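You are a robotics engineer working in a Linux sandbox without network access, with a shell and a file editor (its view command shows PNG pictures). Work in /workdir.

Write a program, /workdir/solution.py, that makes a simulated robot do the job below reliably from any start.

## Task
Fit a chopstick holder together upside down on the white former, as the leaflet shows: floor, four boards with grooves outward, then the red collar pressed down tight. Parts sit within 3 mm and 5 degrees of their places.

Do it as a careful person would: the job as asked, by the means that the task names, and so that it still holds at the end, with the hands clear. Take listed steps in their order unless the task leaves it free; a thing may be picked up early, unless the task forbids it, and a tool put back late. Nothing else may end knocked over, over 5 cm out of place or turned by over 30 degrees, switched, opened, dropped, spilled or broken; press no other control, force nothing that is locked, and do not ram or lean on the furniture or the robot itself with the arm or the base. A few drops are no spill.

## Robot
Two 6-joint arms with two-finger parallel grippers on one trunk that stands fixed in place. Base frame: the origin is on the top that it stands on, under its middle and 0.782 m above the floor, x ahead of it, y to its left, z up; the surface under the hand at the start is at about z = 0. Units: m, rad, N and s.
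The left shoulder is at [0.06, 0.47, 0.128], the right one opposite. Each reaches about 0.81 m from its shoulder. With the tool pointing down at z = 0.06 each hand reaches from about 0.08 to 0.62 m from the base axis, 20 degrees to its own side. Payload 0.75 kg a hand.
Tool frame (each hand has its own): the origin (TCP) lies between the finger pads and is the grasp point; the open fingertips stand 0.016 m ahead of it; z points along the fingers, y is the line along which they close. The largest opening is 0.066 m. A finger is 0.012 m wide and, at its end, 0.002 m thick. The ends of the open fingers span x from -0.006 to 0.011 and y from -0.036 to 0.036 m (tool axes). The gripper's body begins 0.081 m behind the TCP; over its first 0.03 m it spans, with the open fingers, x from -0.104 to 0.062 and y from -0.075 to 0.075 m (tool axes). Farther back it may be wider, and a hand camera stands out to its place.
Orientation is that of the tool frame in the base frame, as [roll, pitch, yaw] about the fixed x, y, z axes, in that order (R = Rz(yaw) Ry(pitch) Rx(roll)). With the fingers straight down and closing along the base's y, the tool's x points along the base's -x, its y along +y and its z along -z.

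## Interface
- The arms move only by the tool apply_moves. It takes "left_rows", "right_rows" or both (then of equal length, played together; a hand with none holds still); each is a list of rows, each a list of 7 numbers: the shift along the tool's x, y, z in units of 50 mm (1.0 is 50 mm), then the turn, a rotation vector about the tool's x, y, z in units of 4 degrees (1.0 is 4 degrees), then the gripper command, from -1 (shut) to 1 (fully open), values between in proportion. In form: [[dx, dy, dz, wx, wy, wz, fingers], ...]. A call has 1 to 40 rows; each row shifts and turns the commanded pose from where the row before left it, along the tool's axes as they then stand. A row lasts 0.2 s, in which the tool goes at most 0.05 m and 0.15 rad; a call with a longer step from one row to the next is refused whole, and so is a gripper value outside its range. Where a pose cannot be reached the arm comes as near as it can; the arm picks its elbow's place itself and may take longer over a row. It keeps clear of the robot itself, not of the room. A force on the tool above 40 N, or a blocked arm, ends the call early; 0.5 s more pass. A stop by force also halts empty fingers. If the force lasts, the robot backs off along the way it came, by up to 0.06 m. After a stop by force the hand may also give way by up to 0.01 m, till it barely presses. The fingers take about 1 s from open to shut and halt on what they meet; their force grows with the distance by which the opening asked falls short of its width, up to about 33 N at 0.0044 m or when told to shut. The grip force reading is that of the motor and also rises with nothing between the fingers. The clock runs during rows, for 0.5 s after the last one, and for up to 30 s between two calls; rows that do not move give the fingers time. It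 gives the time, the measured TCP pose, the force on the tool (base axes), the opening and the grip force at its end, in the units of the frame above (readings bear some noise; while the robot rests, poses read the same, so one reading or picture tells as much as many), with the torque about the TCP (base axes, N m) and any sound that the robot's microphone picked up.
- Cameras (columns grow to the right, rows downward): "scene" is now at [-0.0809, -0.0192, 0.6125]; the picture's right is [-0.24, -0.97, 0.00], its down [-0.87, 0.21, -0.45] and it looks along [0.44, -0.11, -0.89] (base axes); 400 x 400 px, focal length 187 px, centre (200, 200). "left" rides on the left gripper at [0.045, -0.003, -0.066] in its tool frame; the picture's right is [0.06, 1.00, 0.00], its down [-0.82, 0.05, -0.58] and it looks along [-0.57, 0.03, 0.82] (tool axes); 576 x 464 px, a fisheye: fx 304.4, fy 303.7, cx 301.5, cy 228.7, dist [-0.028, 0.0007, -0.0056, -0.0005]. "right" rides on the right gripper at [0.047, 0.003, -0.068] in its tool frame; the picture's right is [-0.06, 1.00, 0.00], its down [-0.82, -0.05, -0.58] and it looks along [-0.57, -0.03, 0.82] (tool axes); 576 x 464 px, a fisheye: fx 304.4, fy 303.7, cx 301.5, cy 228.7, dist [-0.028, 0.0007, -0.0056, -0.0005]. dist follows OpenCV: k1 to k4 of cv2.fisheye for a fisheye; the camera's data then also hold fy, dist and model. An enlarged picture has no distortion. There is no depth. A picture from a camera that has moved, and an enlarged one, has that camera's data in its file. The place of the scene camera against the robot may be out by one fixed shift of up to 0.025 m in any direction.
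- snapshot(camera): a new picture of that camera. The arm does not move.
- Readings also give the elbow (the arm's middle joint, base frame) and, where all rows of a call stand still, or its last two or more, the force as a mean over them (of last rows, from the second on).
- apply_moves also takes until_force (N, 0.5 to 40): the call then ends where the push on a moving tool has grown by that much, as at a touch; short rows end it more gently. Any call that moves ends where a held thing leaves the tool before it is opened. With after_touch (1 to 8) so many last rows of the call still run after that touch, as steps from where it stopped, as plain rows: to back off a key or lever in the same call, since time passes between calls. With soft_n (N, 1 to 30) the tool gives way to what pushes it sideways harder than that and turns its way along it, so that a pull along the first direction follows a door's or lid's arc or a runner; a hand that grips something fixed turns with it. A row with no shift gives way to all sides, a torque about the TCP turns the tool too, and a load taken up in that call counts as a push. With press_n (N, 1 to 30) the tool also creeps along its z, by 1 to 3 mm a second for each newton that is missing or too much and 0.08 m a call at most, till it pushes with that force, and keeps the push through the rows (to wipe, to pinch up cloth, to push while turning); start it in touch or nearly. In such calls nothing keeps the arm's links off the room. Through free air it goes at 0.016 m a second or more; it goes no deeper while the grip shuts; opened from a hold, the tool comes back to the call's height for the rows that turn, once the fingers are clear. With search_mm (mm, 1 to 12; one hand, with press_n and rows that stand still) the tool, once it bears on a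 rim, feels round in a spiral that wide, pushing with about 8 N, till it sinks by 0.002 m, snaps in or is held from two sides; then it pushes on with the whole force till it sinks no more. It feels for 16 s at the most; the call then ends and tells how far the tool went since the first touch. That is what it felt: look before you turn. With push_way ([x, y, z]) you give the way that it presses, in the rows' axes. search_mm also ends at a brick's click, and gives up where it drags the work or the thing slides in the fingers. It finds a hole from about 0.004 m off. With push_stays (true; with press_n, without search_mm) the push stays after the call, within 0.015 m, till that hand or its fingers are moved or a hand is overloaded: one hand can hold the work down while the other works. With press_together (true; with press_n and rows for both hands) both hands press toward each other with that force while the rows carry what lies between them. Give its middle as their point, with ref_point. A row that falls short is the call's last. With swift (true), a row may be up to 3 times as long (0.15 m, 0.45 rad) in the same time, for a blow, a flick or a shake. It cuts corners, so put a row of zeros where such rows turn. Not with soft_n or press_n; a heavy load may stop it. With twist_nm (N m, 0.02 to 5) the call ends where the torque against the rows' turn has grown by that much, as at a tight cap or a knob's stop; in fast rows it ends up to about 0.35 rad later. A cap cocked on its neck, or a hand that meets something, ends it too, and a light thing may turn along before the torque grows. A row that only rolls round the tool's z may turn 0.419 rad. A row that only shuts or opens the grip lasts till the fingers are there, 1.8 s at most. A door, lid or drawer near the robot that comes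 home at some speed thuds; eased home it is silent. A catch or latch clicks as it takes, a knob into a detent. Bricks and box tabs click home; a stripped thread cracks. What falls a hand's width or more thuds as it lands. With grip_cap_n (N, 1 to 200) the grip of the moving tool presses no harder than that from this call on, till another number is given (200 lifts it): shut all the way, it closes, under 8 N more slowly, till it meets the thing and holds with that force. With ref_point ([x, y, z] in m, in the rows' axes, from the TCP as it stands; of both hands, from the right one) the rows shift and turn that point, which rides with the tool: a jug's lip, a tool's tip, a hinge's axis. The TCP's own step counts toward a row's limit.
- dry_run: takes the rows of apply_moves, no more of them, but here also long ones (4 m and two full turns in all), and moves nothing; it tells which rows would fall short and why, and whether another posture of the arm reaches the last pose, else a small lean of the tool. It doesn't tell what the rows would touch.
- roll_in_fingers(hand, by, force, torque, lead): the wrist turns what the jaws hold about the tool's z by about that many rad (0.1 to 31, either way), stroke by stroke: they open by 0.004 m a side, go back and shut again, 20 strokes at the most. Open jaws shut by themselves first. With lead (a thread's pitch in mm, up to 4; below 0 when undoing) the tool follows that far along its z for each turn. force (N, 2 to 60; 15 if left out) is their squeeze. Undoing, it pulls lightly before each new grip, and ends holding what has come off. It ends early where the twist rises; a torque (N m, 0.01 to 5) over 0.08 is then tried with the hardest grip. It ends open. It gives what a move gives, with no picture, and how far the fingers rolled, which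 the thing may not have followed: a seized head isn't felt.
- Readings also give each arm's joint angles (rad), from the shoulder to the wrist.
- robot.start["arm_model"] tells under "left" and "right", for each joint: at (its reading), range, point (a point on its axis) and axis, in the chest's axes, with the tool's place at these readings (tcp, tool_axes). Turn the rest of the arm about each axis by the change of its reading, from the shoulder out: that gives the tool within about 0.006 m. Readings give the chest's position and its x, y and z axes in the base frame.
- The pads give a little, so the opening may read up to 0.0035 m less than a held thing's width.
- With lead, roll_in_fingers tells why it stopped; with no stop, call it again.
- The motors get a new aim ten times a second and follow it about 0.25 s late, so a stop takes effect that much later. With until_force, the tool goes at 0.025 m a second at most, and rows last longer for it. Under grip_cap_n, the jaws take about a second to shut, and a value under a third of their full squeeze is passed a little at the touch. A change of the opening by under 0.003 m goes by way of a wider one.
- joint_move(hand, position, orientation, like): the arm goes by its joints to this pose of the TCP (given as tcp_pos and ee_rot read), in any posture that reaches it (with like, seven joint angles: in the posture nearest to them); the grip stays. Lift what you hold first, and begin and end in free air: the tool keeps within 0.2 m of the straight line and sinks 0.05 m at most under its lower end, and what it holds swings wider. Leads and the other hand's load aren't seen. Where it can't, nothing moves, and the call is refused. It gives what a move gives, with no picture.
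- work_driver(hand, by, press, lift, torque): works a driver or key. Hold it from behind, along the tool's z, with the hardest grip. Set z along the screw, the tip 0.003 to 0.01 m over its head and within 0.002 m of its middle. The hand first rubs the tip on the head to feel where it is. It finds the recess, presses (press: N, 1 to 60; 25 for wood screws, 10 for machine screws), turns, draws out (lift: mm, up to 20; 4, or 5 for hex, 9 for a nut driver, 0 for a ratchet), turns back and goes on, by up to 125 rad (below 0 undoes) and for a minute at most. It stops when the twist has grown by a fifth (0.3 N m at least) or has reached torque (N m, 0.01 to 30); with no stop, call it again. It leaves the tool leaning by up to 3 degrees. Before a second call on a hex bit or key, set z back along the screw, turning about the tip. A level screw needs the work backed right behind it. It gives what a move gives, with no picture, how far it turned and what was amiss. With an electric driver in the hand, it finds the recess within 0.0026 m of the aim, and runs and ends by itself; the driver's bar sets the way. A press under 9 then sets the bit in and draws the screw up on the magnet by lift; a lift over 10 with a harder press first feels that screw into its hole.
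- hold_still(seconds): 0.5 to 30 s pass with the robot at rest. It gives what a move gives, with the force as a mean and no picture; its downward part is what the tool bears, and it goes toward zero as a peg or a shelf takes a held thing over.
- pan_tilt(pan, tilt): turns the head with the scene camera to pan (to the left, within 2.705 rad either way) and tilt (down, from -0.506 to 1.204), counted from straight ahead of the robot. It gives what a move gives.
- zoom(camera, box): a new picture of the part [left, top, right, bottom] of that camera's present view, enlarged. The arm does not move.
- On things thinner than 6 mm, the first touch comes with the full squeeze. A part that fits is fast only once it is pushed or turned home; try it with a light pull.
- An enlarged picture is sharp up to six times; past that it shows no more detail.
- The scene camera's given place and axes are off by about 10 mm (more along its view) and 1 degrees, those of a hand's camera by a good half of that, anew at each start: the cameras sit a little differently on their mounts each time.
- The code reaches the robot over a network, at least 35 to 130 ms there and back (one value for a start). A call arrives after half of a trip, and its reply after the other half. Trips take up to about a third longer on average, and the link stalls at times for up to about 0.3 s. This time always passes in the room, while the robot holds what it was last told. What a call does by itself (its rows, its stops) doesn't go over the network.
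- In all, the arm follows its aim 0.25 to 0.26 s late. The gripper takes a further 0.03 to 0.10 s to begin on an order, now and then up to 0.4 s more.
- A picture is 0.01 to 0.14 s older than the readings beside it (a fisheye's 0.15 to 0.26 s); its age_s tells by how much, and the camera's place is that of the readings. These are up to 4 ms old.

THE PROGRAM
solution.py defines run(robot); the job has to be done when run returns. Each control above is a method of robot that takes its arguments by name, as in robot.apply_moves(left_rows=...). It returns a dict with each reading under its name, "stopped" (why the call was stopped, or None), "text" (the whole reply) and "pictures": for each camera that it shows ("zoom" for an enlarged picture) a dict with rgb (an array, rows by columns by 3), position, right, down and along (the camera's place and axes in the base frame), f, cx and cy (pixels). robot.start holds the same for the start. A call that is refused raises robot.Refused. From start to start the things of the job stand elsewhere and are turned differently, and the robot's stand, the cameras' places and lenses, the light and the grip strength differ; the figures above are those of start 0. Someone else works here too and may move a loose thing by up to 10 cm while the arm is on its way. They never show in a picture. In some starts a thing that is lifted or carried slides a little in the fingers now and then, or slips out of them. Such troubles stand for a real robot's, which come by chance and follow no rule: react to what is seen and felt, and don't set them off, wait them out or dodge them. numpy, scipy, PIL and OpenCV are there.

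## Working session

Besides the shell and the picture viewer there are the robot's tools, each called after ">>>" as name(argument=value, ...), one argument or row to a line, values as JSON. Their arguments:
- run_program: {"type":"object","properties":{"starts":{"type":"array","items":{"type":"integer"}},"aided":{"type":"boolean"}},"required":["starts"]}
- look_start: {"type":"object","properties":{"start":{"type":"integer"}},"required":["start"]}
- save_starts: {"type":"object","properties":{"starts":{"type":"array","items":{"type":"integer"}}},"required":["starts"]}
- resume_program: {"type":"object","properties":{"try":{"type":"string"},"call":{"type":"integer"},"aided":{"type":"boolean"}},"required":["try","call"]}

Start 0 reads:
t: 0.0
left_tcp_pos: [0.3239, 0.1398, 0.2422]
left_ee_rot: [3.129, -0.01, 3.136]
left_ft_force: [0.5, 0.1, 0.6]
left_wrist_torque: [-0.02, 0.01, 0.03]
left_opening: 0.0661
left_grasp_force: 0.1
left_joint angles: [0.895, 0.236, 0.0, 1.215, 0.0, 1.707, 0.89]
left_elbow: [0.1399, 0.3701, 0.406]
right_tcp_pos: [0.3259, -0.1343, 0.2421]
right_ee_rot: [-3.129, -0.01, -3.138]
right_ft_force: [1.3, -0.1, 0.0]
right_wrist_torque: [0.01, 0.0, -0.05]
right_opening: 0.0661
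right_grasp_force: 0.0
right_joint angles: [0.901, 0.258, 0.0, 1.182, 0.002, 1.717, 0.897]
right_elbow: [0.143, -0.3649, 0.403]
chest position: [0.0002, 0.0001, 0.1279]
chest axes: [[1.0, -0.0002, 0.0], [0.0002, 1.0, 0.0], [0.0, 0.0, 1.0]]
head pan, tilt: [-0.239, 1.1]
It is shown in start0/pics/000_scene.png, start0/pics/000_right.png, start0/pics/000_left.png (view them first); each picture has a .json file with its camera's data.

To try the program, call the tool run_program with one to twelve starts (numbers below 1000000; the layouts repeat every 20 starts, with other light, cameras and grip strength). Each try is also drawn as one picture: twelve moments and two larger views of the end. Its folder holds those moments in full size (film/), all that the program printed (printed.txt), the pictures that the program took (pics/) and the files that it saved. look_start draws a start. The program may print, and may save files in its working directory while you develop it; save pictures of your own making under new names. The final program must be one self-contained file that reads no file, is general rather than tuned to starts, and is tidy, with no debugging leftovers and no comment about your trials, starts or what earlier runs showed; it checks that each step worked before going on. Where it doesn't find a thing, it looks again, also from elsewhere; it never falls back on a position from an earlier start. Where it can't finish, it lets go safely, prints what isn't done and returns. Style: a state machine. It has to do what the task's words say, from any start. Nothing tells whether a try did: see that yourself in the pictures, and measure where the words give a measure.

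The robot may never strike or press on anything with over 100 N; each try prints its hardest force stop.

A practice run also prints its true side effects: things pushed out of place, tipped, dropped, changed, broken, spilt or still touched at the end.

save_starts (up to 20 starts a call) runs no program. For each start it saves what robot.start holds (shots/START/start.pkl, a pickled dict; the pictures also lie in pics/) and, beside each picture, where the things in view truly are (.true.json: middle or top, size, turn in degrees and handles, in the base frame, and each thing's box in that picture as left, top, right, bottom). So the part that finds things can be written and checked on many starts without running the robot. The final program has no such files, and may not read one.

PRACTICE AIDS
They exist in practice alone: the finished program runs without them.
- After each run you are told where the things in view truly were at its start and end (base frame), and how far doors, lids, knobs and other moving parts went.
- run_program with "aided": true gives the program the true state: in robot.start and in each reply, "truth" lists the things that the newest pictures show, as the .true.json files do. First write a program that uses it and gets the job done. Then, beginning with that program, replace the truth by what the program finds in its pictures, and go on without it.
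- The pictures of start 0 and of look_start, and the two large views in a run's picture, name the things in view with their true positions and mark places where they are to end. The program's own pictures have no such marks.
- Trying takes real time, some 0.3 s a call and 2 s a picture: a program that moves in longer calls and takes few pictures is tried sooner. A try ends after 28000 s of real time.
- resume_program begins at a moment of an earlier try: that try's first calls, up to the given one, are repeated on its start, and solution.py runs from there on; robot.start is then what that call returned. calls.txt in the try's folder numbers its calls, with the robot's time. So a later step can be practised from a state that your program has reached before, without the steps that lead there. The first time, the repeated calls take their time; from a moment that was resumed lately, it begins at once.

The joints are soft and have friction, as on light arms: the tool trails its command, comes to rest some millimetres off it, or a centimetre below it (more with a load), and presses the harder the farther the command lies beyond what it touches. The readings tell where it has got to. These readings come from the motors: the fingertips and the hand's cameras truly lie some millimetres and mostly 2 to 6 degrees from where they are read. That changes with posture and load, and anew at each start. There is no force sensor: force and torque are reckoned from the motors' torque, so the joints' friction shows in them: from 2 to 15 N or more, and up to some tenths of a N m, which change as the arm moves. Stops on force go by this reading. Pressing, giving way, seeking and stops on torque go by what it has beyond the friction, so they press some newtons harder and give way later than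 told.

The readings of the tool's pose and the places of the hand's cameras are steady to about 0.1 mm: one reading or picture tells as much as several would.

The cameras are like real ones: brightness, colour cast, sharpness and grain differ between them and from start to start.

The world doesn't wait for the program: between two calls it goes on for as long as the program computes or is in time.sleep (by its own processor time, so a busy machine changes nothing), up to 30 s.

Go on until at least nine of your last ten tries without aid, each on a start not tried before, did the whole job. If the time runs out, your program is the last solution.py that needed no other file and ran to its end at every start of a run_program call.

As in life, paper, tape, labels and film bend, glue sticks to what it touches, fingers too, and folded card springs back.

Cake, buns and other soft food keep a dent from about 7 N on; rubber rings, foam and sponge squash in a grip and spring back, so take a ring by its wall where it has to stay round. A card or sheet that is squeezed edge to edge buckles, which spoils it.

```bash
cd /workdir; ls -laR . | head -50; cat start0/pics/*.json; nproc; free -g; python3 -V; python3 -c "import cv2, scipy, numpy; print(cv2.__version__, scipy.__version__, numpy.__version__)"
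```

```text
.:
total 16
drwxr-xr-x  4 agent agent 4096 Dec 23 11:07 .
drwxr-xr-x 22 root  root  4096 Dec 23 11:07 ..
drwxr-xr-x  2 agent agent 4096 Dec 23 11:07 pics
drwxr-xr-x  3 agent agent 4096 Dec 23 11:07 start0

./pics:
total 8
drwxr-xr-x 2 agent agent 4096 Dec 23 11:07 .
drwxr-xr-x 4 agent agent 4096 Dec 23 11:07 ..

./start0:
total 12
drwxr-xr-x 3 agent agent 4096 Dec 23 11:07 .
drwxr-xr-x 4 agent agent 4096 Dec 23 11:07 ..
drwxr-xr-x 2 agent agent 4096 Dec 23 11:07 pics

./start0/pics:
total 1092
drwxr-xr-x 2 agent agent   4096 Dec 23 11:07 .
drwxr-xr-x 3 agent agent   4096 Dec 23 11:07 ..
-rw-r--r-- 1 agent agent    275 Jan  1  1970 000_left.json
-rw-r--r-- 1 agent agent 367598 Jan  1  1970 000_left.png
-rw-r--r-- 1 agent agent    277 Jan  1  1970 000_right.json
-rw-r--r-- 1 agent agent 422726 Jan  1  1970 000_right.png
-rw-r--r-- 1 agent agent    200 Jan  1  1970 000_scene.json
-rw-r--r-- 1 agent agent 302374 Jan  1  1970 000_scene.png
{"position": [0.2791, 0.1362, 0.3088], "right": [-0.0557, 0.9984, 0.0124], "down": [0.8222, 0.0388, 0.5678], "along": [0.5665, 0.0418, -0.8231], "f": 304.4, "cx": 301.5, "cy": 228.7, "fy": 303.7, "dist": [-0.028, 0.0007, -0.0056, -0.0005], "model": "fisheye", "age_s": 0.241}{"position": [0.2796, -0.131, 0.3106], "right": [0.0551, 0.9984, -0.0133], "down": [0.8223, -0.0378, 0.5677], "along": [0.5664, -0.0421, -0.8231], "f": 304.4, "cx": 301.5, "cy": 228.7, "fy": 303.7, "dist": [-0.028, 0.0007, -0.0056, -0.0005], "model": "fisheye", "age_s": 0.197}{"position": [-0.0809, -0.0192, 0.6125], "right": [-0.237, -0.9715, 0.0], "down": [-0.8655, 0.2112, -0.4542], "along": [0.4413, -0.1077, -0.8909], "f": 187.3, "cx": 200.0, "cy": 200.0, "age_s": 0.033}2
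               total        used        free      shared  buff/cache   available
Mem:               3           0           3           0           0           3
Swap:              0           0           0
Python 3.13.15
4.12.0 1.16.1 2.3.5
```

View /workdir/start0/pics/000_scene.png

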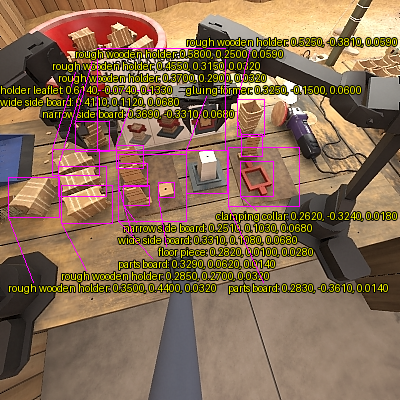

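View /workdir/start0/pics/000_right.png

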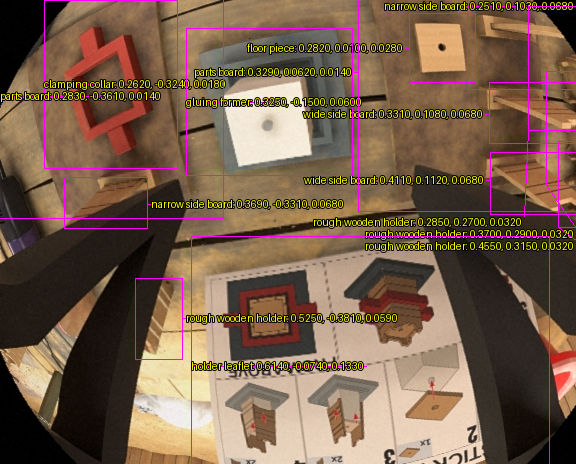

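View /workdir/start0/pics/000_left.png

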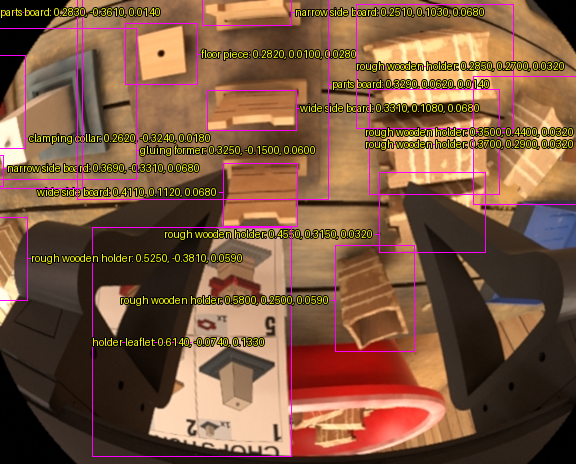

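>>> save_starts(
  starts=[0,1,2,3,4,5,6,7,8,9,10,11,12,13,14,15,16,17,18,19],
)

```text
shots/0: start.pkl, pics/000_scene.true.json, pics/000_right.true.json, pics/000_left.true.json
shots/1: start.pkl, pics/000_scene.true.json, pics/000_right.true.json, pics/000_left.true.json
shots/2: start.pkl, pics/000_scene.true.json, pics/000_right.true.json, pics/000_left.true.json
shots/3: start.pkl, pics/000_scene.true.json, pics/000_right.true.json, pics/000_left.true.json
shots/4: start.pkl, pics/000_scene.true.json, pics/000_right.true.json, pics/000_left.true.json
shots/5: start.pkl, pics/000_scene.true.json, pics/000_right.true.json, pics/000_left.true.json
shots/6: start.pkl, pics/000_scene.true.json, pics/000_right.true.json, pics/000_left.true.json
shots/7: start.pkl, pics/000_scene.true.json, pics/000_right.true.json, pics/000_left.true.json
shots/8: start.pkl, pics/000_scene.true.json, pics/000_right.true.json, pics/000_left.true.json
shots/9: start.pkl, pics/000_scene.true.json, pics/000_right.true.json, pics/000_left.true.json
shots/10: start.pkl, pics/000_scene.true.json, pics/000_right.true.json, pics/000_left.true.json
shots/11: start.pkl, pics/000_scene.true.json, pics/000_right.true.json, pics/000_left.true.json
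shots/12: start.pkl, pics/000_scene.true.json, pics/000_right.true.json, pics/000_left.true.json
shots/13: start.pkl, pics/000_scene.true.json, pics/000_right.true.json, pics/000_left.true.json
shots/14: start.pkl, pics/000_scene.true.json, pics/000_right.true.json, pics/000_left.true.json
shots/15: start.pkl, pics/000_scene.true.json, pics/000_right.true.json, pics/000_left.true.json
shots/16: start.pkl, pics/000_scene.true.json, pics/000_right.true.json, pics/000_left.true.json
shots/17: start.pkl, pics/000_scene.true.json, pics/000_right.true.json, pics/000_left.true.json
shots/18: start.pkl, pics/000_scene.true.json, pics/000_right.true.json, pics/000_left.true.json
shots/19: start.pkl, pics/000_scene.true.json, pics/000_right.true.json, pics/000_left.true.json
```

>>> look_start(
  start=0,
)

```text
t: 0.0
left_tcp_pos: [0.3239, 0.1398, 0.2422]
left_ee_rot: [3.129, -0.01, 3.136]
left_ft_force: [0.5, 0.1, 0.6]
left_wrist_torque: [-0.02, 0.01, 0.03]
left_opening: 0.0661
left_grasp_force: 0.1
left_joint angles: [0.895, 0.236, 0.0, 1.215, 0.0, 1.707, 0.89]
left_elbow: [0.1399, 0.3701, 0.406]
right_tcp_pos: [0.3259, -0.1343, 0.2421]
right_ee_rot: [-3.129, -0.01, -3.138]
right_ft_force: [1.3, -0.1, 0.0]
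right_wrist_torque: [0.01, 0.0, -0.05]
right_opening: 0.0661
right_grasp_force: 0.0
right_joint angles: [0.901, 0.258, 0.0, 1.182, 0.002, 1.717, 0.897]
right_elbow: [0.143, -0.3649, 0.403]
chest position: [0.0002, 0.0001, 0.1279]
chest axes: [[1.0, -0.0002, 0.0], [0.0002, 1.0, 0.0], [0.0, 0.0, 1.0]]
head pan, tilt: [-0.239, 1.1]
pictures: runs/002_start0/pics/000_scene.png, runs/002_start0/pics/000_right.png, runs/002_start0/pics/000_left.png
```

```bash
cd /workdir; ls -R shots/0 runs; cat shots/0/pics/000_scene.true.json; echo; python3 -c "
import pickle
d=pickle.load(open('shots/0/start.pkl','rb'))
for k,v in d.items():
    if k=='pictures':
        for c,p in v.items(): print(c,{a:(b if a!='rgb' else b.shape) for a,b in p.items()})
    else: print(k,repr(v))
"
```

```text
runs:
002_start0

runs/002_start0:
pics

runs/002_start0/pics:
000_left.json
000_left.png
000_right.json
000_right.png
000_scene.json
000_scene.png

shots/0:
pics
start.pkl

shots/0/pics:
000_left.json
000_left.png
000_left.true.json
000_right.json
000_right.png
000_right.true.json
000_scene.json
000_scene.png
000_scene.true.json
{"time_s": 0.0, "things": [{"name": "narrow side board", "centre": [0.251, 0.103, 0.068], "size": [0.059, 0.006, 0.118], "yaw": -87.0, "tilt": 0, "foot_top_z": [0.009, 0.127], "box": [123, 185, 149, 205]}, {"name": "narrow side board", "centre": [0.369, -0.331, 0.068], "size": [0.059, 0.006, 0.118], "yaw": -94.0, "tilt": 0, "foot_top_z": [0.009, 0.127], "box": [241, 134, 262, 156]}, {"name": "wide side board", "centre": [0.411, 0.112, 0.068], "size": [0.07, 0.006, 0.118], "yaw": -87.0, "tilt": 0, "foot_top_z": [0.009, 0.127], "box": [116, 145, 143, 168]}, {"name": "wide side board", "centre": [0.331, 0.108, 0.068], "size": [0.07, 0.006, 0.118], "yaw": -87.0, "tilt": 0, "foot_top_z":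 [0.009, 0.127], "box": [118, 163, 147, 186]}, {"name": "floor piece", "centre": [0.282, 0.01, 0.028], "size": [0.048, 0.048, 0.005], "yaw": -87.0, "tilt": 0, "foot_top_z": [0.025, 0.03], "box": [158, 182, 174, 197]}, {"name": "clamping collar", "centre": [0.262, -0.324, 0.018], "size": [0.149, 0.089, 0.018], "yaw": 4.0, "tilt": 0, "foot_top_z": [0.009, 0.027], "box": [240, 161, 273, 196]}, {"name": "gluing former", "centre": [0.325, -0.15, 0.06], "size": [0.13, 0.13, 0.119], "yaw": -90.0, "tilt": 0, "foot_top_z": [0.0, 0.119], "box": [186, 150, 227, 193]}, {"name": "parts board", "centre": [0.329, 0.062, 0.014], "size": [0.21, 0.24, 0.027], "yaw": -87.0, "tilt": 0, "foot_top_z": [0.0, 0.027], "box": [118, 154, 186, 221]}, {"name": "rough wooden holder", "centre": [0.285, 0.27, 0.032], "size": [0.07, 0.07, 0.118], "yaw": -160.0, "tilt": 87, "foot_top_z": [-0.006, 0.07], "box": [61, 185, 112, 223]}, {"name": "rough wooden holder", "centre": [0.37, 0.29, 0.032], "size": [0.07, 0.07, 0.118], "yaw": -162.0, "tilt": 87, "foot_top_z": [-0.006, 0.07], "box": [58, 166, 106, 196]}, {"name": "rough wooden holder", "centre": [0.455, 0.315, 0.032], "size": [0.07, 0.07, 0.118], "yaw": -157.0, "tilt": 87, "foot_top_z": [-0.006, 0.07], "box": [52, 149, 99, 175]}, {"name": "holder leaflet", "centre": [0.614, -0.074, 0.133], "size": [0.42, 0.193, 0.265], "yaw": -87.0, "tilt": 0, "foot_top_z": [0.0, 0.265], "box": [97, 48, 225, 150]}, {"name": "rough wooden holder", "centre": [0.58, 0.25, 0.059], "size": [0.07, 0.07, 0.118], "yaw": -62.0, "tilt": 0, "foot_top_z": [0.0, 0.118], "box": [75, 121, 109, 151]}, {"name": "parts board", "centre": [0.283, -0.361, 0.014], "size": [0.21, 0.24, 0.027], "yaw": -94.0, "tilt": 0, "foot_top_z": [0.0, 0.027], "box": [228, 147, 299, 206]}, {"name": "rough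 wooden holder", "centre": [0.35, 0.44, 0.032], "size": [0.07, 0.07, 0.118], "yaw": -110.0, "tilt": 87, "foot_top_z": [-0.006, 0.07], "box": [8, 177, 59, 217]}, {"name": "rough wooden holder", "centre": [0.525, -0.381, 0.059], "size": [0.07, 0.07, 0.118], "yaw": -82.0, "tilt": 0, "foot_top_z": [0.0, 0.118], "box": [237, 99, 264, 136]}]}
stopped None
text 't: 0.0\nleft_tcp_pos: [0.3239, 0.1398, 0.2422]\nleft_ee_rot: [3.129, -0.01, 3.136]\nleft_ft_force: [0.5, 0.1, 0.6]\nleft_wrist_torque: [-0.02, 0.01, 0.03]\nleft_opening: 0.0661\nleft_grasp_force: 0.1\nleft_joint angles: [0.895, 0.236, 0.0, 1.215, 0.0, 1.707, 0.89]\nleft_elbow: [0.1399, 0.3701, 0.406]\nright_tcp_pos: [0.3259, -0.1343, 0.2421]\nright_ee_rot: [-3.129, -0.01, -3.138]\nright_ft_force: [1.3, -0.1, 0.0]\nright_wrist_torque: [0.01, 0.0, -0.05]\nright_opening: 0.0661\nright_grasp_force: 0.0\nright_joint angles: [0.901, 0.258, 0.0, 1.182, 0.002, 1.717, 0.897]\nright_elbow: [0.143, -0.3649, 0.403]\nchest position: [0.0002, 0.0001, 0.1279]\nchest axes: [[1.0, -0.0002, 0.0], [0.0002, 1.0, 0.0], [0.0, 0.0, 1.0]]\nhead pan, tilt: [-0.239, 1.1]'
t 0.0
left_tcp_pos [0.3239, 0.1398, 0.2422]
left_ee_rot [3.129, -0.01, 3.136]
left_ft_force [0.5, 0.1, 0.6]
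left_wrist_torque [-0.02, 0.01, 0.03]
left_opening 0.0661
left_grasp_force 0.1
left_joint angles [0.895, 0.236, 0.0, 1.215, 0.0, 1.707, 0.89]
left_elbow [0.1399, 0.3701, 0.406]
right_tcp_pos [0.3259, -0.1343, 0.2421]
right_ee_rot [-3.129, -0.01, -3.138]
right_ft_force [1.3, -0.1, 0.0]
right_wrist_torque [0.01, 0.0, -0.05]
right_opening 0.0661
right_grasp_force 0.0
right_joint angles [0.901, 0.258, 0.0, 1.182, 0.002, 1.717, 0.897]
right_elbow [0.143, -0.3649, 0.403]
chest position [0.0002, 0.0001, 0.1279]
chest axes [[1.0, -0.0002, 0.0], [0.0002, 1.0, 0.0], [0.0, 0.0, 1.0]]
head pan, tilt [-0.239, 1.1]
scene {'position': array([-0.0809, -0.0192,  0.6125]), 'right': array([-0.237 , -0.9715,  0.    ]), 'down': array([-0.8655,  0.2112, -0.4542]), 'along': array([ 0.4413, -0.1077, -0.8909]), 'f': 187.3, 'cx': 200.0, 'cy': 200.0, 'age_s': 0.033, 'rgb': (400, 400, 3)}
right {'position': array([ 0.2796, -0.131 ,  0.3106]), 'right': array([ 0.0551,  0.9984, -0.0133]), 'down': array([ 0.8223, -0.0378,  0.5677]), 'along': array([ 0.5664, -0.0421, -0.8231]), 'f': 304.4, 'cx': 301.5, 'cy': 228.7, 'fy': 303.7, 'dist': array([-0.028 ,  0.0007, -0.0056, -0.0005]), 'model': 'fisheye', 'age_s': 0.197, 'rgb': (464, 576, 3)}
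left {'position': array([0.2791, 0.1362, 0.3088]), 'right': array([-0.0557,  0.9984,  0.0124]), 'down': array([0.8222, 0.0388, 0.5678]), 'along': array([ 0.5665,  0.0418, -0.8231]), 'f': 304.4, 'cx': 301.5, 'cy': 228.7, 'fy': 303.7, 'dist': array([-0.028 ,  0.0007, -0.0056, -0.0005]), 'model': 'fisheye', 'age_s': 0.241, 'rgb': (464, 576, 3)}
arm_model {'left': {'at': [0.89623, 0.23544, 0.0, 1.21457, 0.00052, 1.70763, 0.89064], 'range': [[-3.05433, 3.05433], [-1.81514, 1.22173], [0.0, 0.0], [0.03491, 3.10669], [-3.05433, 3.05433], [-1.8326, 2.19911], [-3.05433, 3.05433]], 'point': [[0.06, 0.47, -0.048], [0.06, 0.47, 0.0], [0.06, 0.47, 0.0], [0.1399, 0.3701, 0.2779], [0.2639, 0.2151, 0.3019], [0.3259, 0.1375, 0.314], [0.3248, 0.1388, 0.2093]], 'axis': [[0.0, 0.0, -1.0], [0.7809, 0.6246, 0.0], [0.0, 0.0, 0.0], [0.7809, 0.6246, 0.0], [-0.6201, 0.7752, -0.1204], [0.781, 0.6246, -0.0005], [0.0104, -0.0123, 0.9999]], 'slides': [False, False, False, False, False, False, False], 'tcp': [0.3239, 0.14, 0.1143], 'tool_axes': [[-0.9999, 0.0047, 0.0097], [0.0049, 0.9999, 0.0122], [-0.0096, 0.0123, -0.9999]]}, 'right': {'at': [0.90076, 0.25831, 0.0, 1.18211, 0.00087, 1.71758, 0.8964], 'range': [[-3.05433, 3.05433], [-1.81514, 1.22173], [0.0, 0.0], [0.03491, 3.10669], [-3.05433, 3.05433], [-1.8326, 2.19911], [-3.05433, 3.05433]], 'point': [[0.06, -0.47, -0.048], [0.06, -0.47, 0.0], [0.06, -0.47, 0.0], [0.1433, -0.3648, 0.2749], [0.2665, -0.2094, 0.3009], [0.3281, -0.1317, 0.3139], [0.3269, -0.133, 0.2092]], 'axis': [[0.0, 0.0, 1.0], [-0.7838, 0.621, 0.0], [0.0, 0.0, 0.0], [-0.7838, 0.621, 0.0], [0.6157, 0.7771, 0.13], [-0.7839, 0.6209, 0.0009], [-0.0109, -0.0123, -0.9999]], 'slides': [False, False, False, False, False, False, False], 'tcp': [0.326, -0.1341, 0.1142], 'tool_axes': [[-0.9999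, -0.0036, 0.0102], [-0.0037, 0.9999, -0.0123], [-0.0101, -0.0123, -0.9999]]}}
```

```bash
cd /workdir; cat > /tmp/lay.py <<'E'
import json,pickle
for s in range(20):
    th={}
    for c in ['scene','left','right']:
        for t in json.load(open(f'shots/{s}/pics/000_{c}.true.json'))['things']:
            th[(t['name'],tuple(t['centre']))]=t
    d=pickle.load(open(f'shots/{s}/start.pkl','rb'))
    print('---',s,d['left_tcp_pos'],d['right_tcp_pos'],d['head pan, tilt'], d['pictures']['scene']['f'], d['pictures']['left']['f'])
    for k,t in sorted(th.items()):
        if 'rough' in t['name']: continue
        print('  ',t['name'],t['centre'],t['size'],t['yaw'],t['tilt'],t['foot_top_z'], {a:b for a,b in t.items() if a not in ['name','centre','size','yaw','tilt','foot_top_z','box']} or '')
E
python3 /tmp/lay.py | head -120
python3 -c "
from PIL import Image
W=Image.new('RGB',(2000,1600))
for s in range(20):
    W.paste(Image.open(f'shots/{s}/pics/000_scene.png'),((s%5)*400,(s//5)*400))
W.save('/tmp/all.png')
"
```

```text
--- 0 [0.3239, 0.1398, 0.2422] [0.3259, -0.1343, 0.2421] [-0.239, 1.1] 187.3 304.4
   clamping collar [0.262, -0.324, 0.018] [0.149, 0.089, 0.018] 4.0 0 [0.009, 0.027] 
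   floor piece [0.282, 0.01, 0.028] [0.048, 0.048, 0.005] -87.0 0 [0.025, 0.03] 
   gluing former [0.325, -0.15, 0.06] [0.13, 0.13, 0.119] -90.0 0 [0.0, 0.119] 
   holder leaflet [0.614, -0.074, 0.133] [0.42, 0.193, 0.265] -87.0 0 [0.0, 0.265] 
   narrow side board [0.251, 0.103, 0.068] [0.059, 0.006, 0.118] -87.0 0 [0.009, 0.127] 
   narrow side board [0.369, -0.331, 0.068] [0.059, 0.006, 0.118] -94.0 0 [0.009, 0.127] 
   parts board [0.283, -0.361, 0.014] [0.21, 0.24, 0.027] -94.0 0 [0.0, 0.027] 
   parts board [0.329, 0.062, 0.014] [0.21, 0.24, 0.027] -87.0 0 [0.0, 0.027] 
   wide side board [0.331, 0.108, 0.068] [0.07, 0.006, 0.118] -87.0 0 [0.009, 0.127] 
   wide side board [0.411, 0.112, 0.068] [0.07, 0.006, 0.118] -87.0 0 [0.009, 0.127] 
--- 1 [0.3119, 0.1658, 0.2785] [0.3204, -0.1458, 0.2424] [-0.337, 0.986] 184.2 304.4
   clamping collar [0.26, -0.42, 0.018] [0.149, 0.089, 0.018] -93.0 0 [0.009, 0.027] 
   floor piece [0.284, 0.001, 0.028] [0.048, 0.048, 0.005] -89.0 0 [0.025, 0.03] 
   gluing former [0.325, -0.15, 0.06] [0.13, 0.13, 0.119] -90.0 0 [0.0, 0.119] 
   holder leaflet [0.594, -0.076, 0.133] [0.42, 0.193, 0.265] -86.0 0 [0.0, 0.265] 
   narrow side board [0.257, 0.096, 0.068] [0.059, 0.006, 0.118] -89.0 0 [0.009, 0.127] 
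   narrow side board [0.357, -0.314, 0.068] [0.059, 0.006, 0.118] -86.0 0 [0.009, 0.127] 
   parts board [0.276, -0.355, 0.014] [0.21, 0.24, 0.027] -86.0 0 [0.0, 0.027] 
   parts board [0.333, 0.052, 0.014] [0.21, 0.24, 0.027] -89.0 0 [0.0, 0.027] 
   wide side board [0.337, 0.097, 0.068] [0.07, 0.006, 0.118] -89.0 0 [0.009, 0.127] 
   wide side board [0.417, 0.098, 0.068] [0.07, 0.006, 0.118] -89.0 0 [0.009, 0.127] 
--- 2 [0.3049, 0.1785, 0.2732] [0.3202, -0.1474, 0.2426] [-0.356, 1.011] 196.5 304.4
   clamping collar [0.238, -0.398, 0.018] [0.149, 0.089, 0.018] 82.0 0 [0.009, 0.027] 
   floor piece [0.265, 0.0, 0.028] [0.048, 0.048, 0.005] -84.0 0 [0.025, 0.03] 
   gluing former [0.325, -0.15, 0.06] [0.13, 0.13, 0.119] -90.0 0 [0.0, 0.119] 
   holder leaflet [0.601, -0.072, 0.133] [0.42, 0.193, 0.265] -83.0 0 [0.0, 0.265] 
   narrow side board [0.23, 0.092, 0.068] [0.059, 0.006, 0.118] -84.0 0 [0.009, 0.127] 
   narrow side board [0.385, -0.34, 0.068] [0.059, 0.006, 0.118] -92.0 0 [0.009, 0.127] 
   parts board [0.3, -0.372, 0.014] [0.21, 0.24, 0.027] -92.0 0 [0.0, 0.027] 
   parts board [0.31, 0.055, 0.014] [0.21, 0.24, 0.027] -84.0 0 [0.0, 0.027] 
   wide side board [0.31, 0.1, 0.068] [0.07, 0.006, 0.118] -84.0 0 [0.009, 0.127] 
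   wide side board [0.389, 0.108, 0.068] [0.07, 0.006, 0.118] -84.0 0 [0.009, 0.127] 
--- 3 [0.3293, 0.3319, 0.244] [0.3941, -0.6123, 0.2315] [-0.14, 1.103] 169.2 304.4
   angle grinder [0.414, -0.487, 0.034] [0.291, 0.072, 0.077] -4.0 97 [-0.015, 0.083] 
   clamping collar [0.253, -0.363, 0.018] [0.149, 0.089, 0.018] 172.0 0 [0.009, 0.027] 
   floor piece [0.245, 0.092, 0.028] [0.048, 0.048, 0.005] -86.0 0 [0.025, 0.03] Traceback (most recent call last):
  File "/tmp/lay.py", line 11, in <module>
    print('  ',t['name'],t['centre'],t['size'],t['yaw'],t['tilt'],t['foot_top_z'], {a:b for a,b in t.items() if a not in ['name','centre','size','yaw','tilt','foot_top_z','box']} or '')
                                     ~^^^^^^^^
KeyError: 'size'
```

View /tmp/all.png

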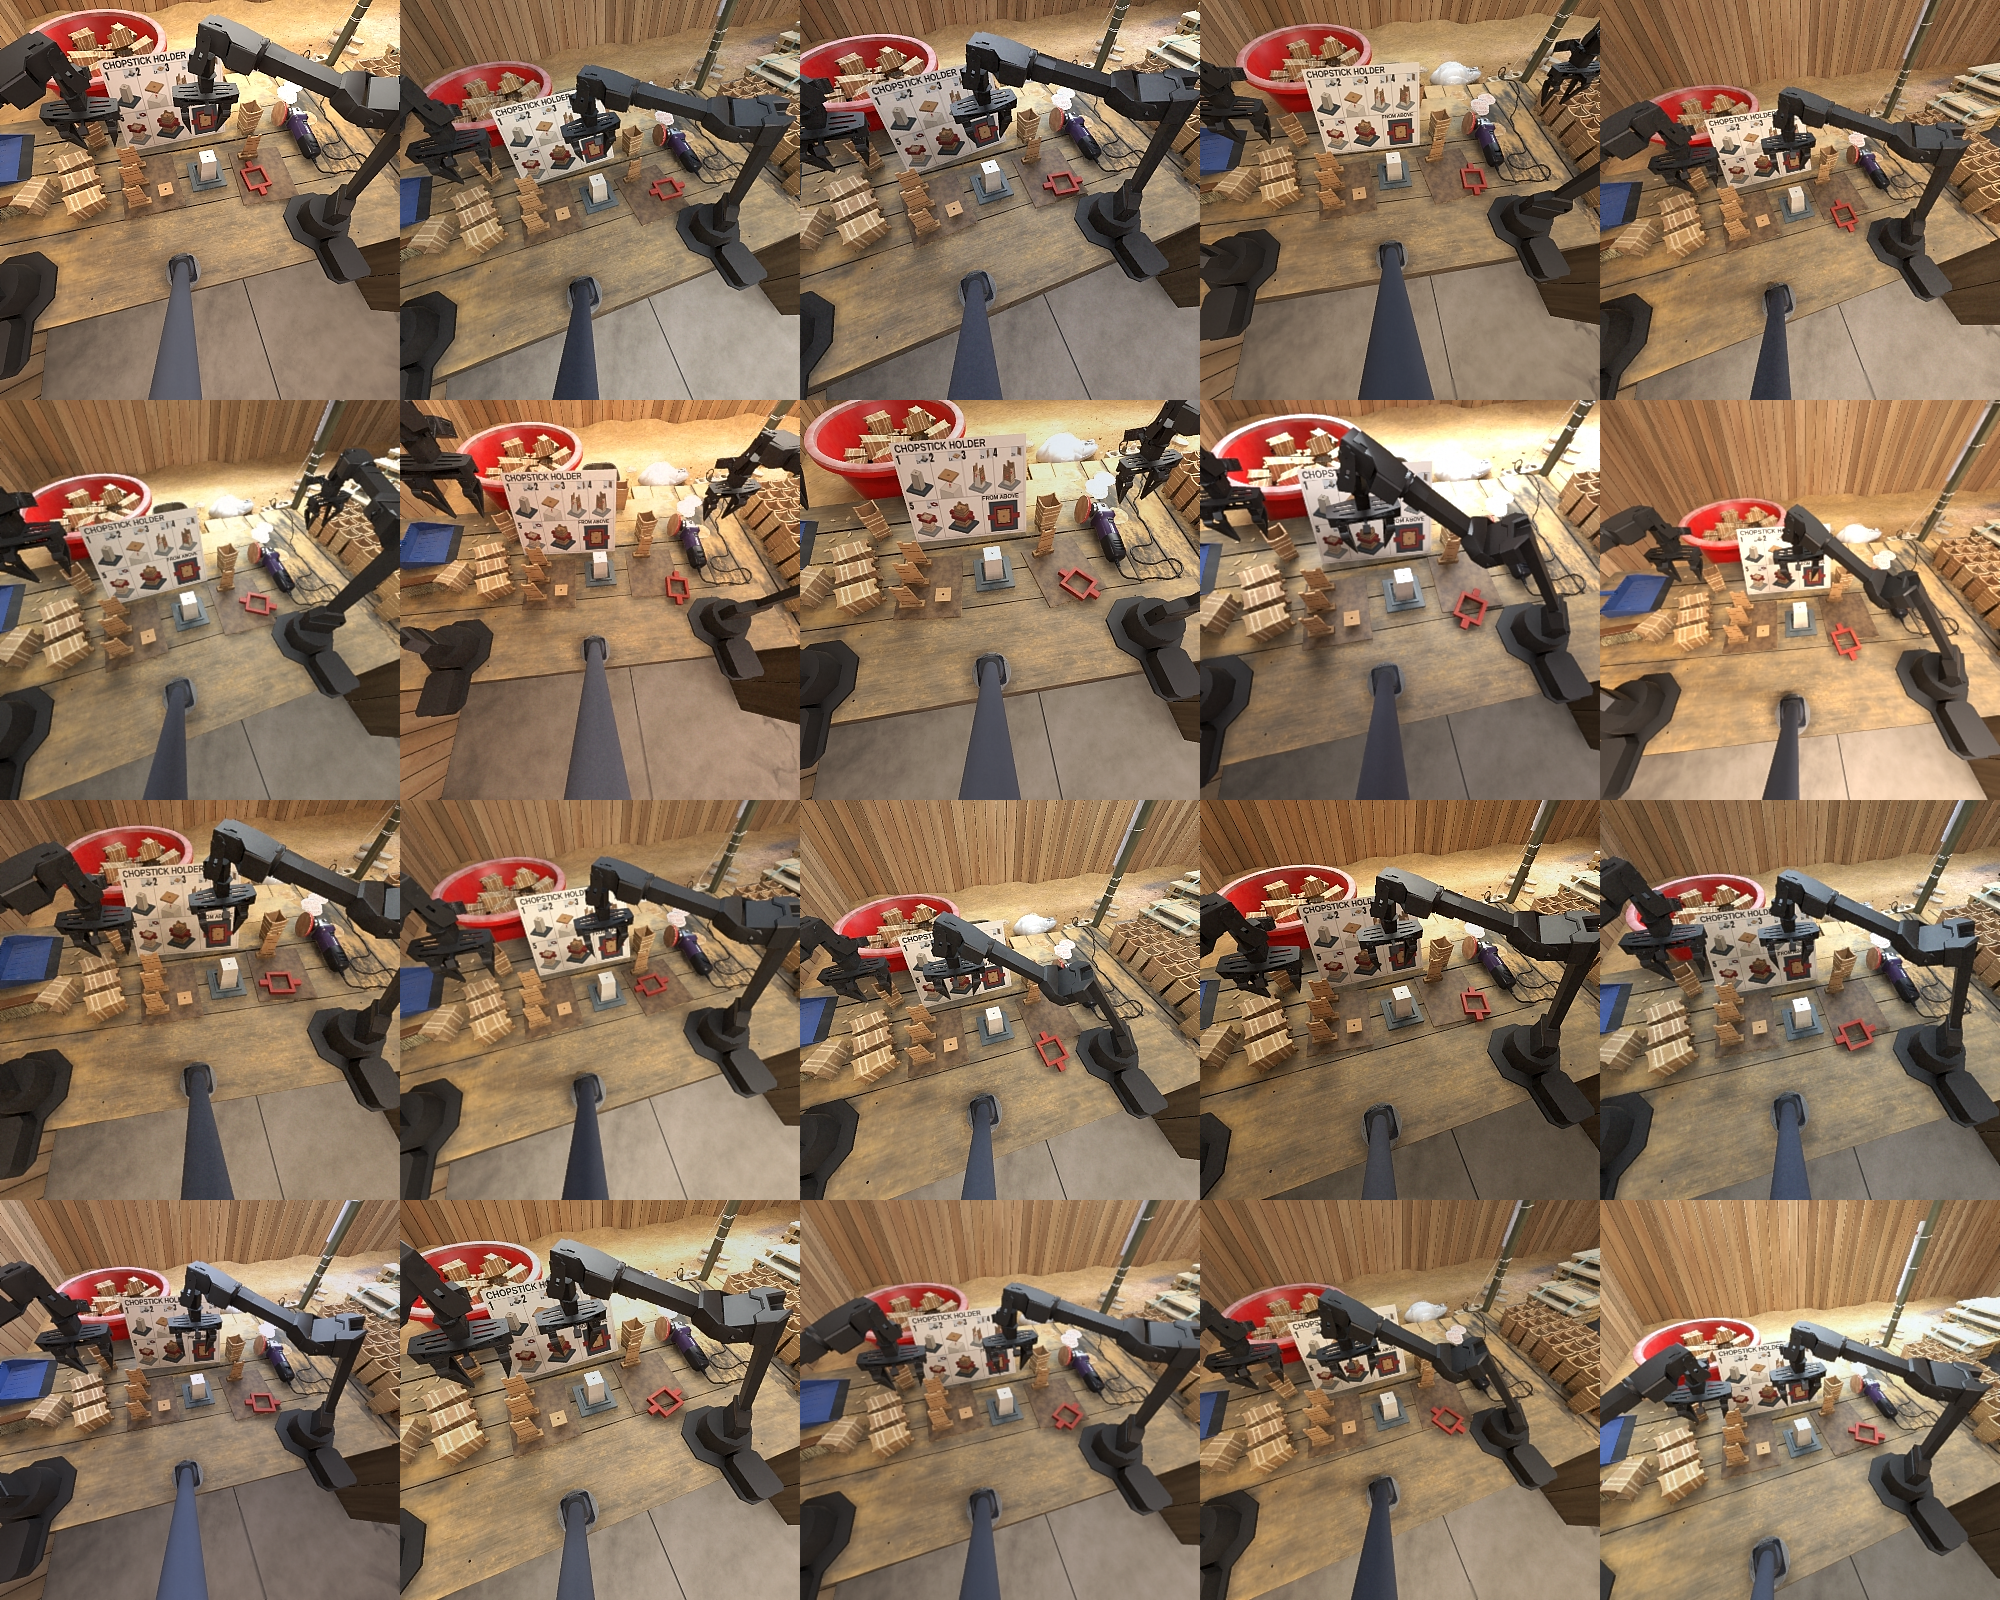

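```bash
cd /workdir; cat > /tmp/lay.py <<'E'
import json,pickle
for s in range(20):
    th={}
    for c in ['scene','left','right']:
        for t in json.load(open(f'shots/{s}/pics/000_{c}.true.json'))['things']:
            th[(t['name'],tuple(t.get('centre',t.get('top',[]))))]=t
    d=pickle.load(open(f'shots/{s}/start.pkl','rb'))
    print('---',s,d['left_tcp_pos'],d['left_ee_rot'],d['right_tcp_pos'],d['right_ee_rot'],d['head pan, tilt'], d['pictures']['scene']['f'], d['chest position'])
    out=[]
    for k,t in sorted(th.items()):
        if not any(w in t['name'] for w in ['collar','floor p','former','board','leaflet']): continue
        out.append(f"{t['name'][:7]} {t['centre'][0]:.3f},{t['centre'][1]:.3f},{t['centre'][2]:.3f} {t['yaw']:.0f}")
    print('   ',' | '.join(out))
E
python3 /tmp/lay.py
```

```text
--- 0 [0.3239, 0.1398, 0.2422] [3.129, -0.01, 3.136] [0.3259, -0.1343, 0.2421] [-3.129, -0.01, -3.138] [-0.239, 1.1] 187.3 [0.0002, 0.0001, 0.1279]
    clampin 0.262,-0.324,0.018 4 | floor p 0.282,0.010,0.028 -87 | gluing  0.325,-0.150,0.060 -90 | holder  0.614,-0.074,0.133 -87 | narrow  0.251,0.103,0.068 -87 | narrow  0.369,-0.331,0.068 -94 | parts b 0.283,-0.361,0.014 -94 | parts b 0.329,0.062,0.014 -87 | wide si 0.331,0.108,0.068 -87 | wide si 0.411,0.112,0.068 -87
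--- 1 [0.3119, 0.1658, 0.2785] [3.13, -0.009, 3.136] [0.3204, -0.1458, 0.2424] [-3.129, -0.01, -3.136] [-0.337, 0.986] 184.2 [-0.0002, 0.0002, 0.1281]
    clampin 0.260,-0.420,0.018 -93 | floor p 0.284,0.001,0.028 -89 | gluing  0.325,-0.150,0.060 -90 | holder  0.594,-0.076,0.133 -86 | narrow  0.257,0.096,0.068 -89 | narrow  0.357,-0.314,0.068 -86 | parts b 0.276,-0.355,0.014 -86 | parts b 0.333,0.052,0.014 -89 | wide si 0.337,0.097,0.068 -89 | wide si 0.417,0.098,0.068 -89
--- 2 [0.3049, 0.1785, 0.2732] [3.13, -0.01, 3.138] [0.3202, -0.1474, 0.2426] [-3.131, -0.012, -3.136] [-0.356, 1.011] 196.5 [0.0001, -0.0, 0.128]
    clampin 0.238,-0.398,0.018 82 | floor p 0.265,0.000,0.028 -84 | gluing  0.325,-0.150,0.060 -90 | holder  0.601,-0.072,0.133 -83 | narrow  0.230,0.092,0.068 -84 | narrow  0.385,-0.340,0.068 -92 | parts b 0.300,-0.372,0.014 -92 | parts b 0.310,0.055,0.014 -84 | wide si 0.310,0.100,0.068 -84 | wide si 0.389,0.108,0.068 -84
--- 3 [0.3293, 0.3319, 0.244] [3.138, -0.011, 3.14] [0.3941, -0.6123, 0.2315] [3.131, -0.026, 3.138] [-0.14, 1.103] 169.2 [-0.0002, 0.0, 0.128]
    clampin 0.253,-0.363,0.018 172 | floor p 0.245,0.092,0.028 -86 | narrow  0.213,0.185,0.068 -86 | narrow  0.379,-0.232,0.068 -83 | wide si 0.293,0.191,0.068 -86 | wide si 0.372,0.197,0.068 -86
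--- 4 [0.3259, 0.1358, 0.2424] [3.129, -0.009, 3.136] [0.3273, -0.1316, 0.2418] [-3.13, -0.011, -3.138] [-0.304, 0.911] 164.1 [0.0001, -0.0, 0.128]
    clampin 0.221,-0.328,0.018 0 | floor p 0.289,0.000,0.028 -85 | gluing  0.325,-0.150,0.060 -90 | holder  0.621,-0.084,0.133 -87 | narrow  0.255,0.092,0.068 -85 | narrow  0.429,-0.315,0.068 -90 | parts b 0.334,0.054,0.014 -85 | parts b 0.345,-0.350,0.014 -90 | wide si 0.335,0.099,0.068 -85 | wide si 0.414,0.107,0.068 -85
--- 5 [0.288, 0.2062, 0.3195] [3.131, -0.007, 3.138] [0.3837, -0.635, 0.2327] [3.13, -0.026, 3.138] [-0.29, 0.962] 173.0 [-0.0001, 0.0, 0.1279]
    clampin 0.233,-0.375,0.018 58 | floor p 0.214,0.067,0.028 -87 | narrow  0.185,0.161,0.068 -87 | narrow  0.347,-0.281,0.068 -93 | parts b 0.262,0.119,0.014 -87 | wide si 0.265,0.164,0.068 -87 | wide si 0.345,0.168,0.068 -87
--- 6 [0.3151, 0.2759, 0.3309] [3.133, -0.01, 3.14] [0.3954, -0.4692, 0.2035] [-3.141, -0.014, 3.14] [-0.096, 1.124] 159.1 [-0.0, 0.0, 0.1281]
    clampin 0.215,-0.359,0.017 171 | floor p 0.246,0.114,0.028 -92 | narrow  0.224,0.210,0.068 -92 | narrow  0.398,-0.247,0.068 -93 | parts b 0.312,-0.278,0.014 -93 | wide si 0.304,0.207,0.068 -92 | wide si 0.384,0.203,0.068 -92
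--- 7 [0.2846, 0.307, 0.36] [3.133, -0.011, 3.14] [0.3956, -0.4692, 0.2036] [3.139, -0.014, 3.14] [-0.133, 1.094] 204.1 [-0.0001, -0.0001, 0.128]
    clampin 0.234,-0.321,0.018 -141 | floor p 0.256,0.119,0.028 -95 | narrow  0.239,0.216,0.068 -95 | narrow  0.381,-0.238,0.068 -79 | parts b 0.305,-0.289,0.014 -79 | wide si 0.319,0.209,0.068 -95 | wide si 0.399,0.201,0.068 -95
--- 8 [0.3796, 0.2726, 0.2431] [3.135, -0.013, 3.138] [0.2892, -0.0114, 0.2412] [-3.128, -0.007, -3.138] [-0.202, 1.072] 200.1 [0.0001, 0.0001, 0.1281]
    clampin 0.172,-0.305,0.018 143 | floor p 0.204,0.078,0.028 -91 | gluing  0.275,-0.100,0.060 -90 | holder  0.546,-0.041,0.133 -93 | narrow  0.180,0.173,0.068 -91 | narrow  0.380,-0.293,0.068 -93 | parts b 0.255,0.127,0.014 -91 | parts b 0.294,-0.324,0.014 -93 | wide si 0.260,0.172,0.068 -91 | wide si 0.340,0.171,0.068 -91
--- 9 [0.3901, 0.3196, 0.2428] [3.133, -0.012, 3.138] [0.3493, -0.0521, 0.2413] [-3.129, -0.011, -3.138] [-0.099, 0.853] 165.3 [-0.0, -0.0001, 0.1281]
    clampin 0.218,-0.218,0.017 11 | floor p 0.287,0.103,0.028 -89 | gluing  0.325,-0.050,0.060 -90 | holder  0.617,-0.012,0.133 -89 | narrow  0.260,0.198,0.068 -89 | narrow  0.432,-0.221,0.068 -89 | parts b 0.336,0.154,0.014 -89 | parts b 0.348,-0.257,0.014 -89 | wide si 0.340,0.199,0.068 -89 | wide si 0.420,0.199,0.068 -89
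--- 10 [0.3076, 0.1732, 0.2423] [3.129, -0.011, 3.136] [0.3331, -0.1142, 0.2422] [-3.131, -0.009, -3.138] [-0.162, 1.04] 185.8 [-0.0, 0.0001, 0.128]
    clampin 0.285,-0.340,0.018 82 | floor p 0.270,0.009,0.028 -88 | gluing  0.325,-0.150,0.060 -90 | holder  0.599,-0.035,0.133 -93 | narrow  0.241,0.103,0.068 -88 | narrow  0.426,-0.333,0.068 -94 | parts b 0.318,0.061,0.014 -88 | parts b 0.339,-0.361,0.014 -94 | wide si 0.321,0.106,0.068 -88 | wide si 0.401,0.109,0.068 -88
--- 11 [0.2953, 0.1945, 0.2754] [3.131, -0.009, 3.138] [0.324, -0.1389, 0.2421] [-3.129, -0.01, -3.136] [-0.283, 0.969] 180.5 [-0.0001, -0.0001, 0.1281]
    clampin 0.315,-0.340,0.018 95 | floor p 0.295,0.022,0.028 -88 | gluing  0.325,-0.150,0.060 -90 | holder  0.601,-0.110,0.133 -90 | narrow  0.265,0.116,0.068 -88 | narrow  0.400,-0.321,0.068 -86 | parts b 0.319,-0.362,0.014 -86 | parts b 0.343,0.074,0.014 -88 | wide si 0.345,0.119,0.068 -88 | wide si 0.425,0.122,0.068 -88
--- 12 [0.3478, 0.2312, 0.2429] [3.133, -0.012, 3.138] [0.2892, -0.0104, 0.2418] [-3.131, -0.007, -3.138] [-0.281, 0.897] 169.4 [-0.0, -0.0, 0.128]
    clampin 0.122,-0.278,0.016 -174 | floor p 0.240,0.075,0.028 -90 | gluing  0.275,-0.100,0.060 -90 | holder  0.566,-0.026,0.133 -87 | narrow  0.214,0.170,0.068 -90 | narrow  0.355,-0.295,0.068 -89 | parts b 0.290,0.126,0.014 -90 | wide si 0.294,0.171,0.068 -90 | wide si 0.374,0.171,0.068 -90
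--- 13 [0.314, 0.1613, 0.2426] [3.129, -0.009, 3.138] [0.33, -0.1241, 0.2424] [-3.131, -0.011, -3.136] [-0.295, 0.925] 197.3 [-0.0001, 0.0001, 0.128]
    clampin 0.274,-0.418,0.018 -17 | floor p 0.301,0.021,0.028 -95 | gluing  0.325,-0.150,0.060 -90 | holder  0.612,-0.097,0.133 -89 | narrow  0.285,0.118,0.068 -95 | narrow  0.432,-0.316,0.068 -92 | parts b 0.346,-0.347,0.014 -92 | parts b 0.355,0.067,0.014 -95 | wide si 0.364,0.111,0.068 -95 | wide si 0.444,0.103,0.068 -95
--- 14 [0.3092, 0.1704, 0.2902] [3.131, -0.01, 3.136] [0.3419, -0.086, 0.2414] [-3.128, -0.01, -3.139] [-0.225, 0.934] 186.0 [-0.0001, -0.0001, 0.1279]
    clampin 0.175,-0.264,0.018 -83 | floor p 0.276,0.050,0.028 -91 | gluing  0.275,-0.100,0.060 -90 | holder  0.570,-0.015,0.133 -92 | narrow  0.252,0.145,0.068 -91 | narrow  0.383,-0.263,0.068 -90 | parts b 0.299,-0.298,0.014 -90 | parts b 0.327,0.099,0.014 -91 | wide si 0.332,0.144,0.068 -91 | wide si 0.412,0.142,0.068 -91
--- 15 [0.2979, 0.1895, 0.2738] [3.131, -0.01, 3.138] [0.3394, -0.0954, 0.2418] [-3.129, -0.009, -3.136] [-0.211, 1.007] 155.8 [-0.0, 0.0, 0.1279]
    clampin 0.217,-0.362,0.018 78 | floor p 0.284,0.050,0.028 -89 | gluing  0.325,-0.100,0.060 -90 | holder  0.616,-0.056,0.133 -94 | narrow  0.258,0.145,0.068 -89 | narrow  0.372,-0.289,0.068 -88 | parts b 0.289,-0.328,0.014 -88 | parts b 0.334,0.101,0.014 -89 | wide si 0.338,0.146,0.068 -89 | wide si 0.418,0.147,0.068 -89
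--- 16 [0.2736, 0.0923, 0.2801] [3.128, -0.007, 3.137] [0.335, -0.111, 0.2423] [-3.131, -0.009, -3.137] [-0.353, 0.988] 197.2 [-0.0, 0.0003, 0.128]
    clampin 0.220,-0.373,0.018 108 | floor p 0.271,-0.012,0.028 -88 | gluing  0.325,-0.150,0.060 -90 | holder  0.600,-0.107,0.133 -86 | narrow  0.243,0.083,0.068 -88 | narrow  0.420,-0.333,0.068 -90 | parts b 0.319,0.040,0.014 -88 | parts b 0.335,-0.368,0.014 -90 | wide si 0.323,0.085,0.068 -88 | wide si 0.402,0.088,0.068 -88
--- 17 [0.3248, 0.1361, 0.2422] [3.129, -0.01, 3.136] [0.3163, -0.1553, 0.2423] [-3.129, -0.011, -3.138] [-0.258, 0.923] 172.5 [0.0001, 0.0001, 0.1281]
    clampin 0.222,-0.385,0.018 121 | floor p 0.334,0.006,0.028 -86 | gluing  0.325,-0.150,0.060 -90 | holder  0.623,-0.060,0.133 -90 | narrow  0.303,0.099,0.068 -86 | narrow  0.402,-0.343,0.068 -93 | parts b 0.316,-0.374,0.014 -93 | parts b 0.381,0.059,0.014 -86 | wide si 0.383,0.104,0.068 -86 | wide si 0.463,0.109,0.068 -86
--- 18 [0.3499, 0.2283, 0.2428] [3.131, -0.01, 3.138] [0.2879, -0.0189, 0.2413] [-3.128, -0.009, -3.136] [-0.325, 0.972] 164.3 [-0.0001, 0.0, 0.128]
    clampin 0.165,-0.304,0.018 28 | floor p 0.254,0.065,0.028 -93 | gluing  0.275,-0.100,0.060 -90 | holder  0.565,-0.035,0.133 -89 | narrow  0.234,0.161,0.068 -93 | narrow  0.357,-0.299,0.068 -98 | parts b 0.269,-0.321,0.014 -98 | parts b 0.307,0.112,0.014 -93 | wide si 0.314,0.157,0.068 -93 | wide si 0.394,0.153,0.068 -93
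--- 19 [0.3411, 0.088, 0.2418] [3.129, -0.009, 3.136] [0.3062, -0.1751, 0.2659] [-3.131, -0.009, -3.138] [-0.353, 0.754] 178.4 [-0.0001, 0.0, 0.1282]
    clampin 0.264,-0.466,0.018 -124 | floor p 0.324,-0.044,0.028 -93 | gluing  0.325,-0.200,0.060 -90 | holder  0.624,-0.148,0.133 -92 | narrow  0.304,0.053,0.068 -93 | narrow  0.426,-0.359,0.068 -87 | parts b 0.343,-0.398,0.014 -87 | parts b 0.377,0.003,0.014 -93 | wide si 0.384,0.048,0.068 -93 | wide si 0.464,0.043,0.068 -93
```

```bash
cd /workdir; cat > solution.py <<'E'
import numpy as np
def run(robot):
    print(dir(robot))
    for box in ([85,30,235,150],[90,45,160,100],[160,40,230,100],[95,90,185,145],[170,85,235,140],[165,135,225,195],[80,130,170,220],[215,110,315,210],[125,175,165,215]):
        r=robot.zoom(camera='scene',box=box)
        print(r['text'], {k:(v if k!='rgb' else v.shape) for k,v in r['pictures']['zoom'].items()})
    r=robot.zoom(camera='left',box=[0,0,200,200])
    print(r['text'], {k:(v if k!='rgb' else v.shape) for k,v in r['pictures']['zoom'].items()})
    r=robot.snapshot(camera='left')
    print(r['text'], r.keys(), r['pictures'].keys())
    r=robot.apply_moves(left_rows=[[0,0,-0.2,0,0,0,1]])
    print(r['text'], r.keys(), r['pictures'].keys())
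    print(r.get('truth'))
    r=robot.dry_run(left_rows=[[0,0,-0.2,0,0,0,1]])
    print(r)
    r=robot.hold_still(seconds=0.5)
    print(r)
E
```

```text
(no output)
```

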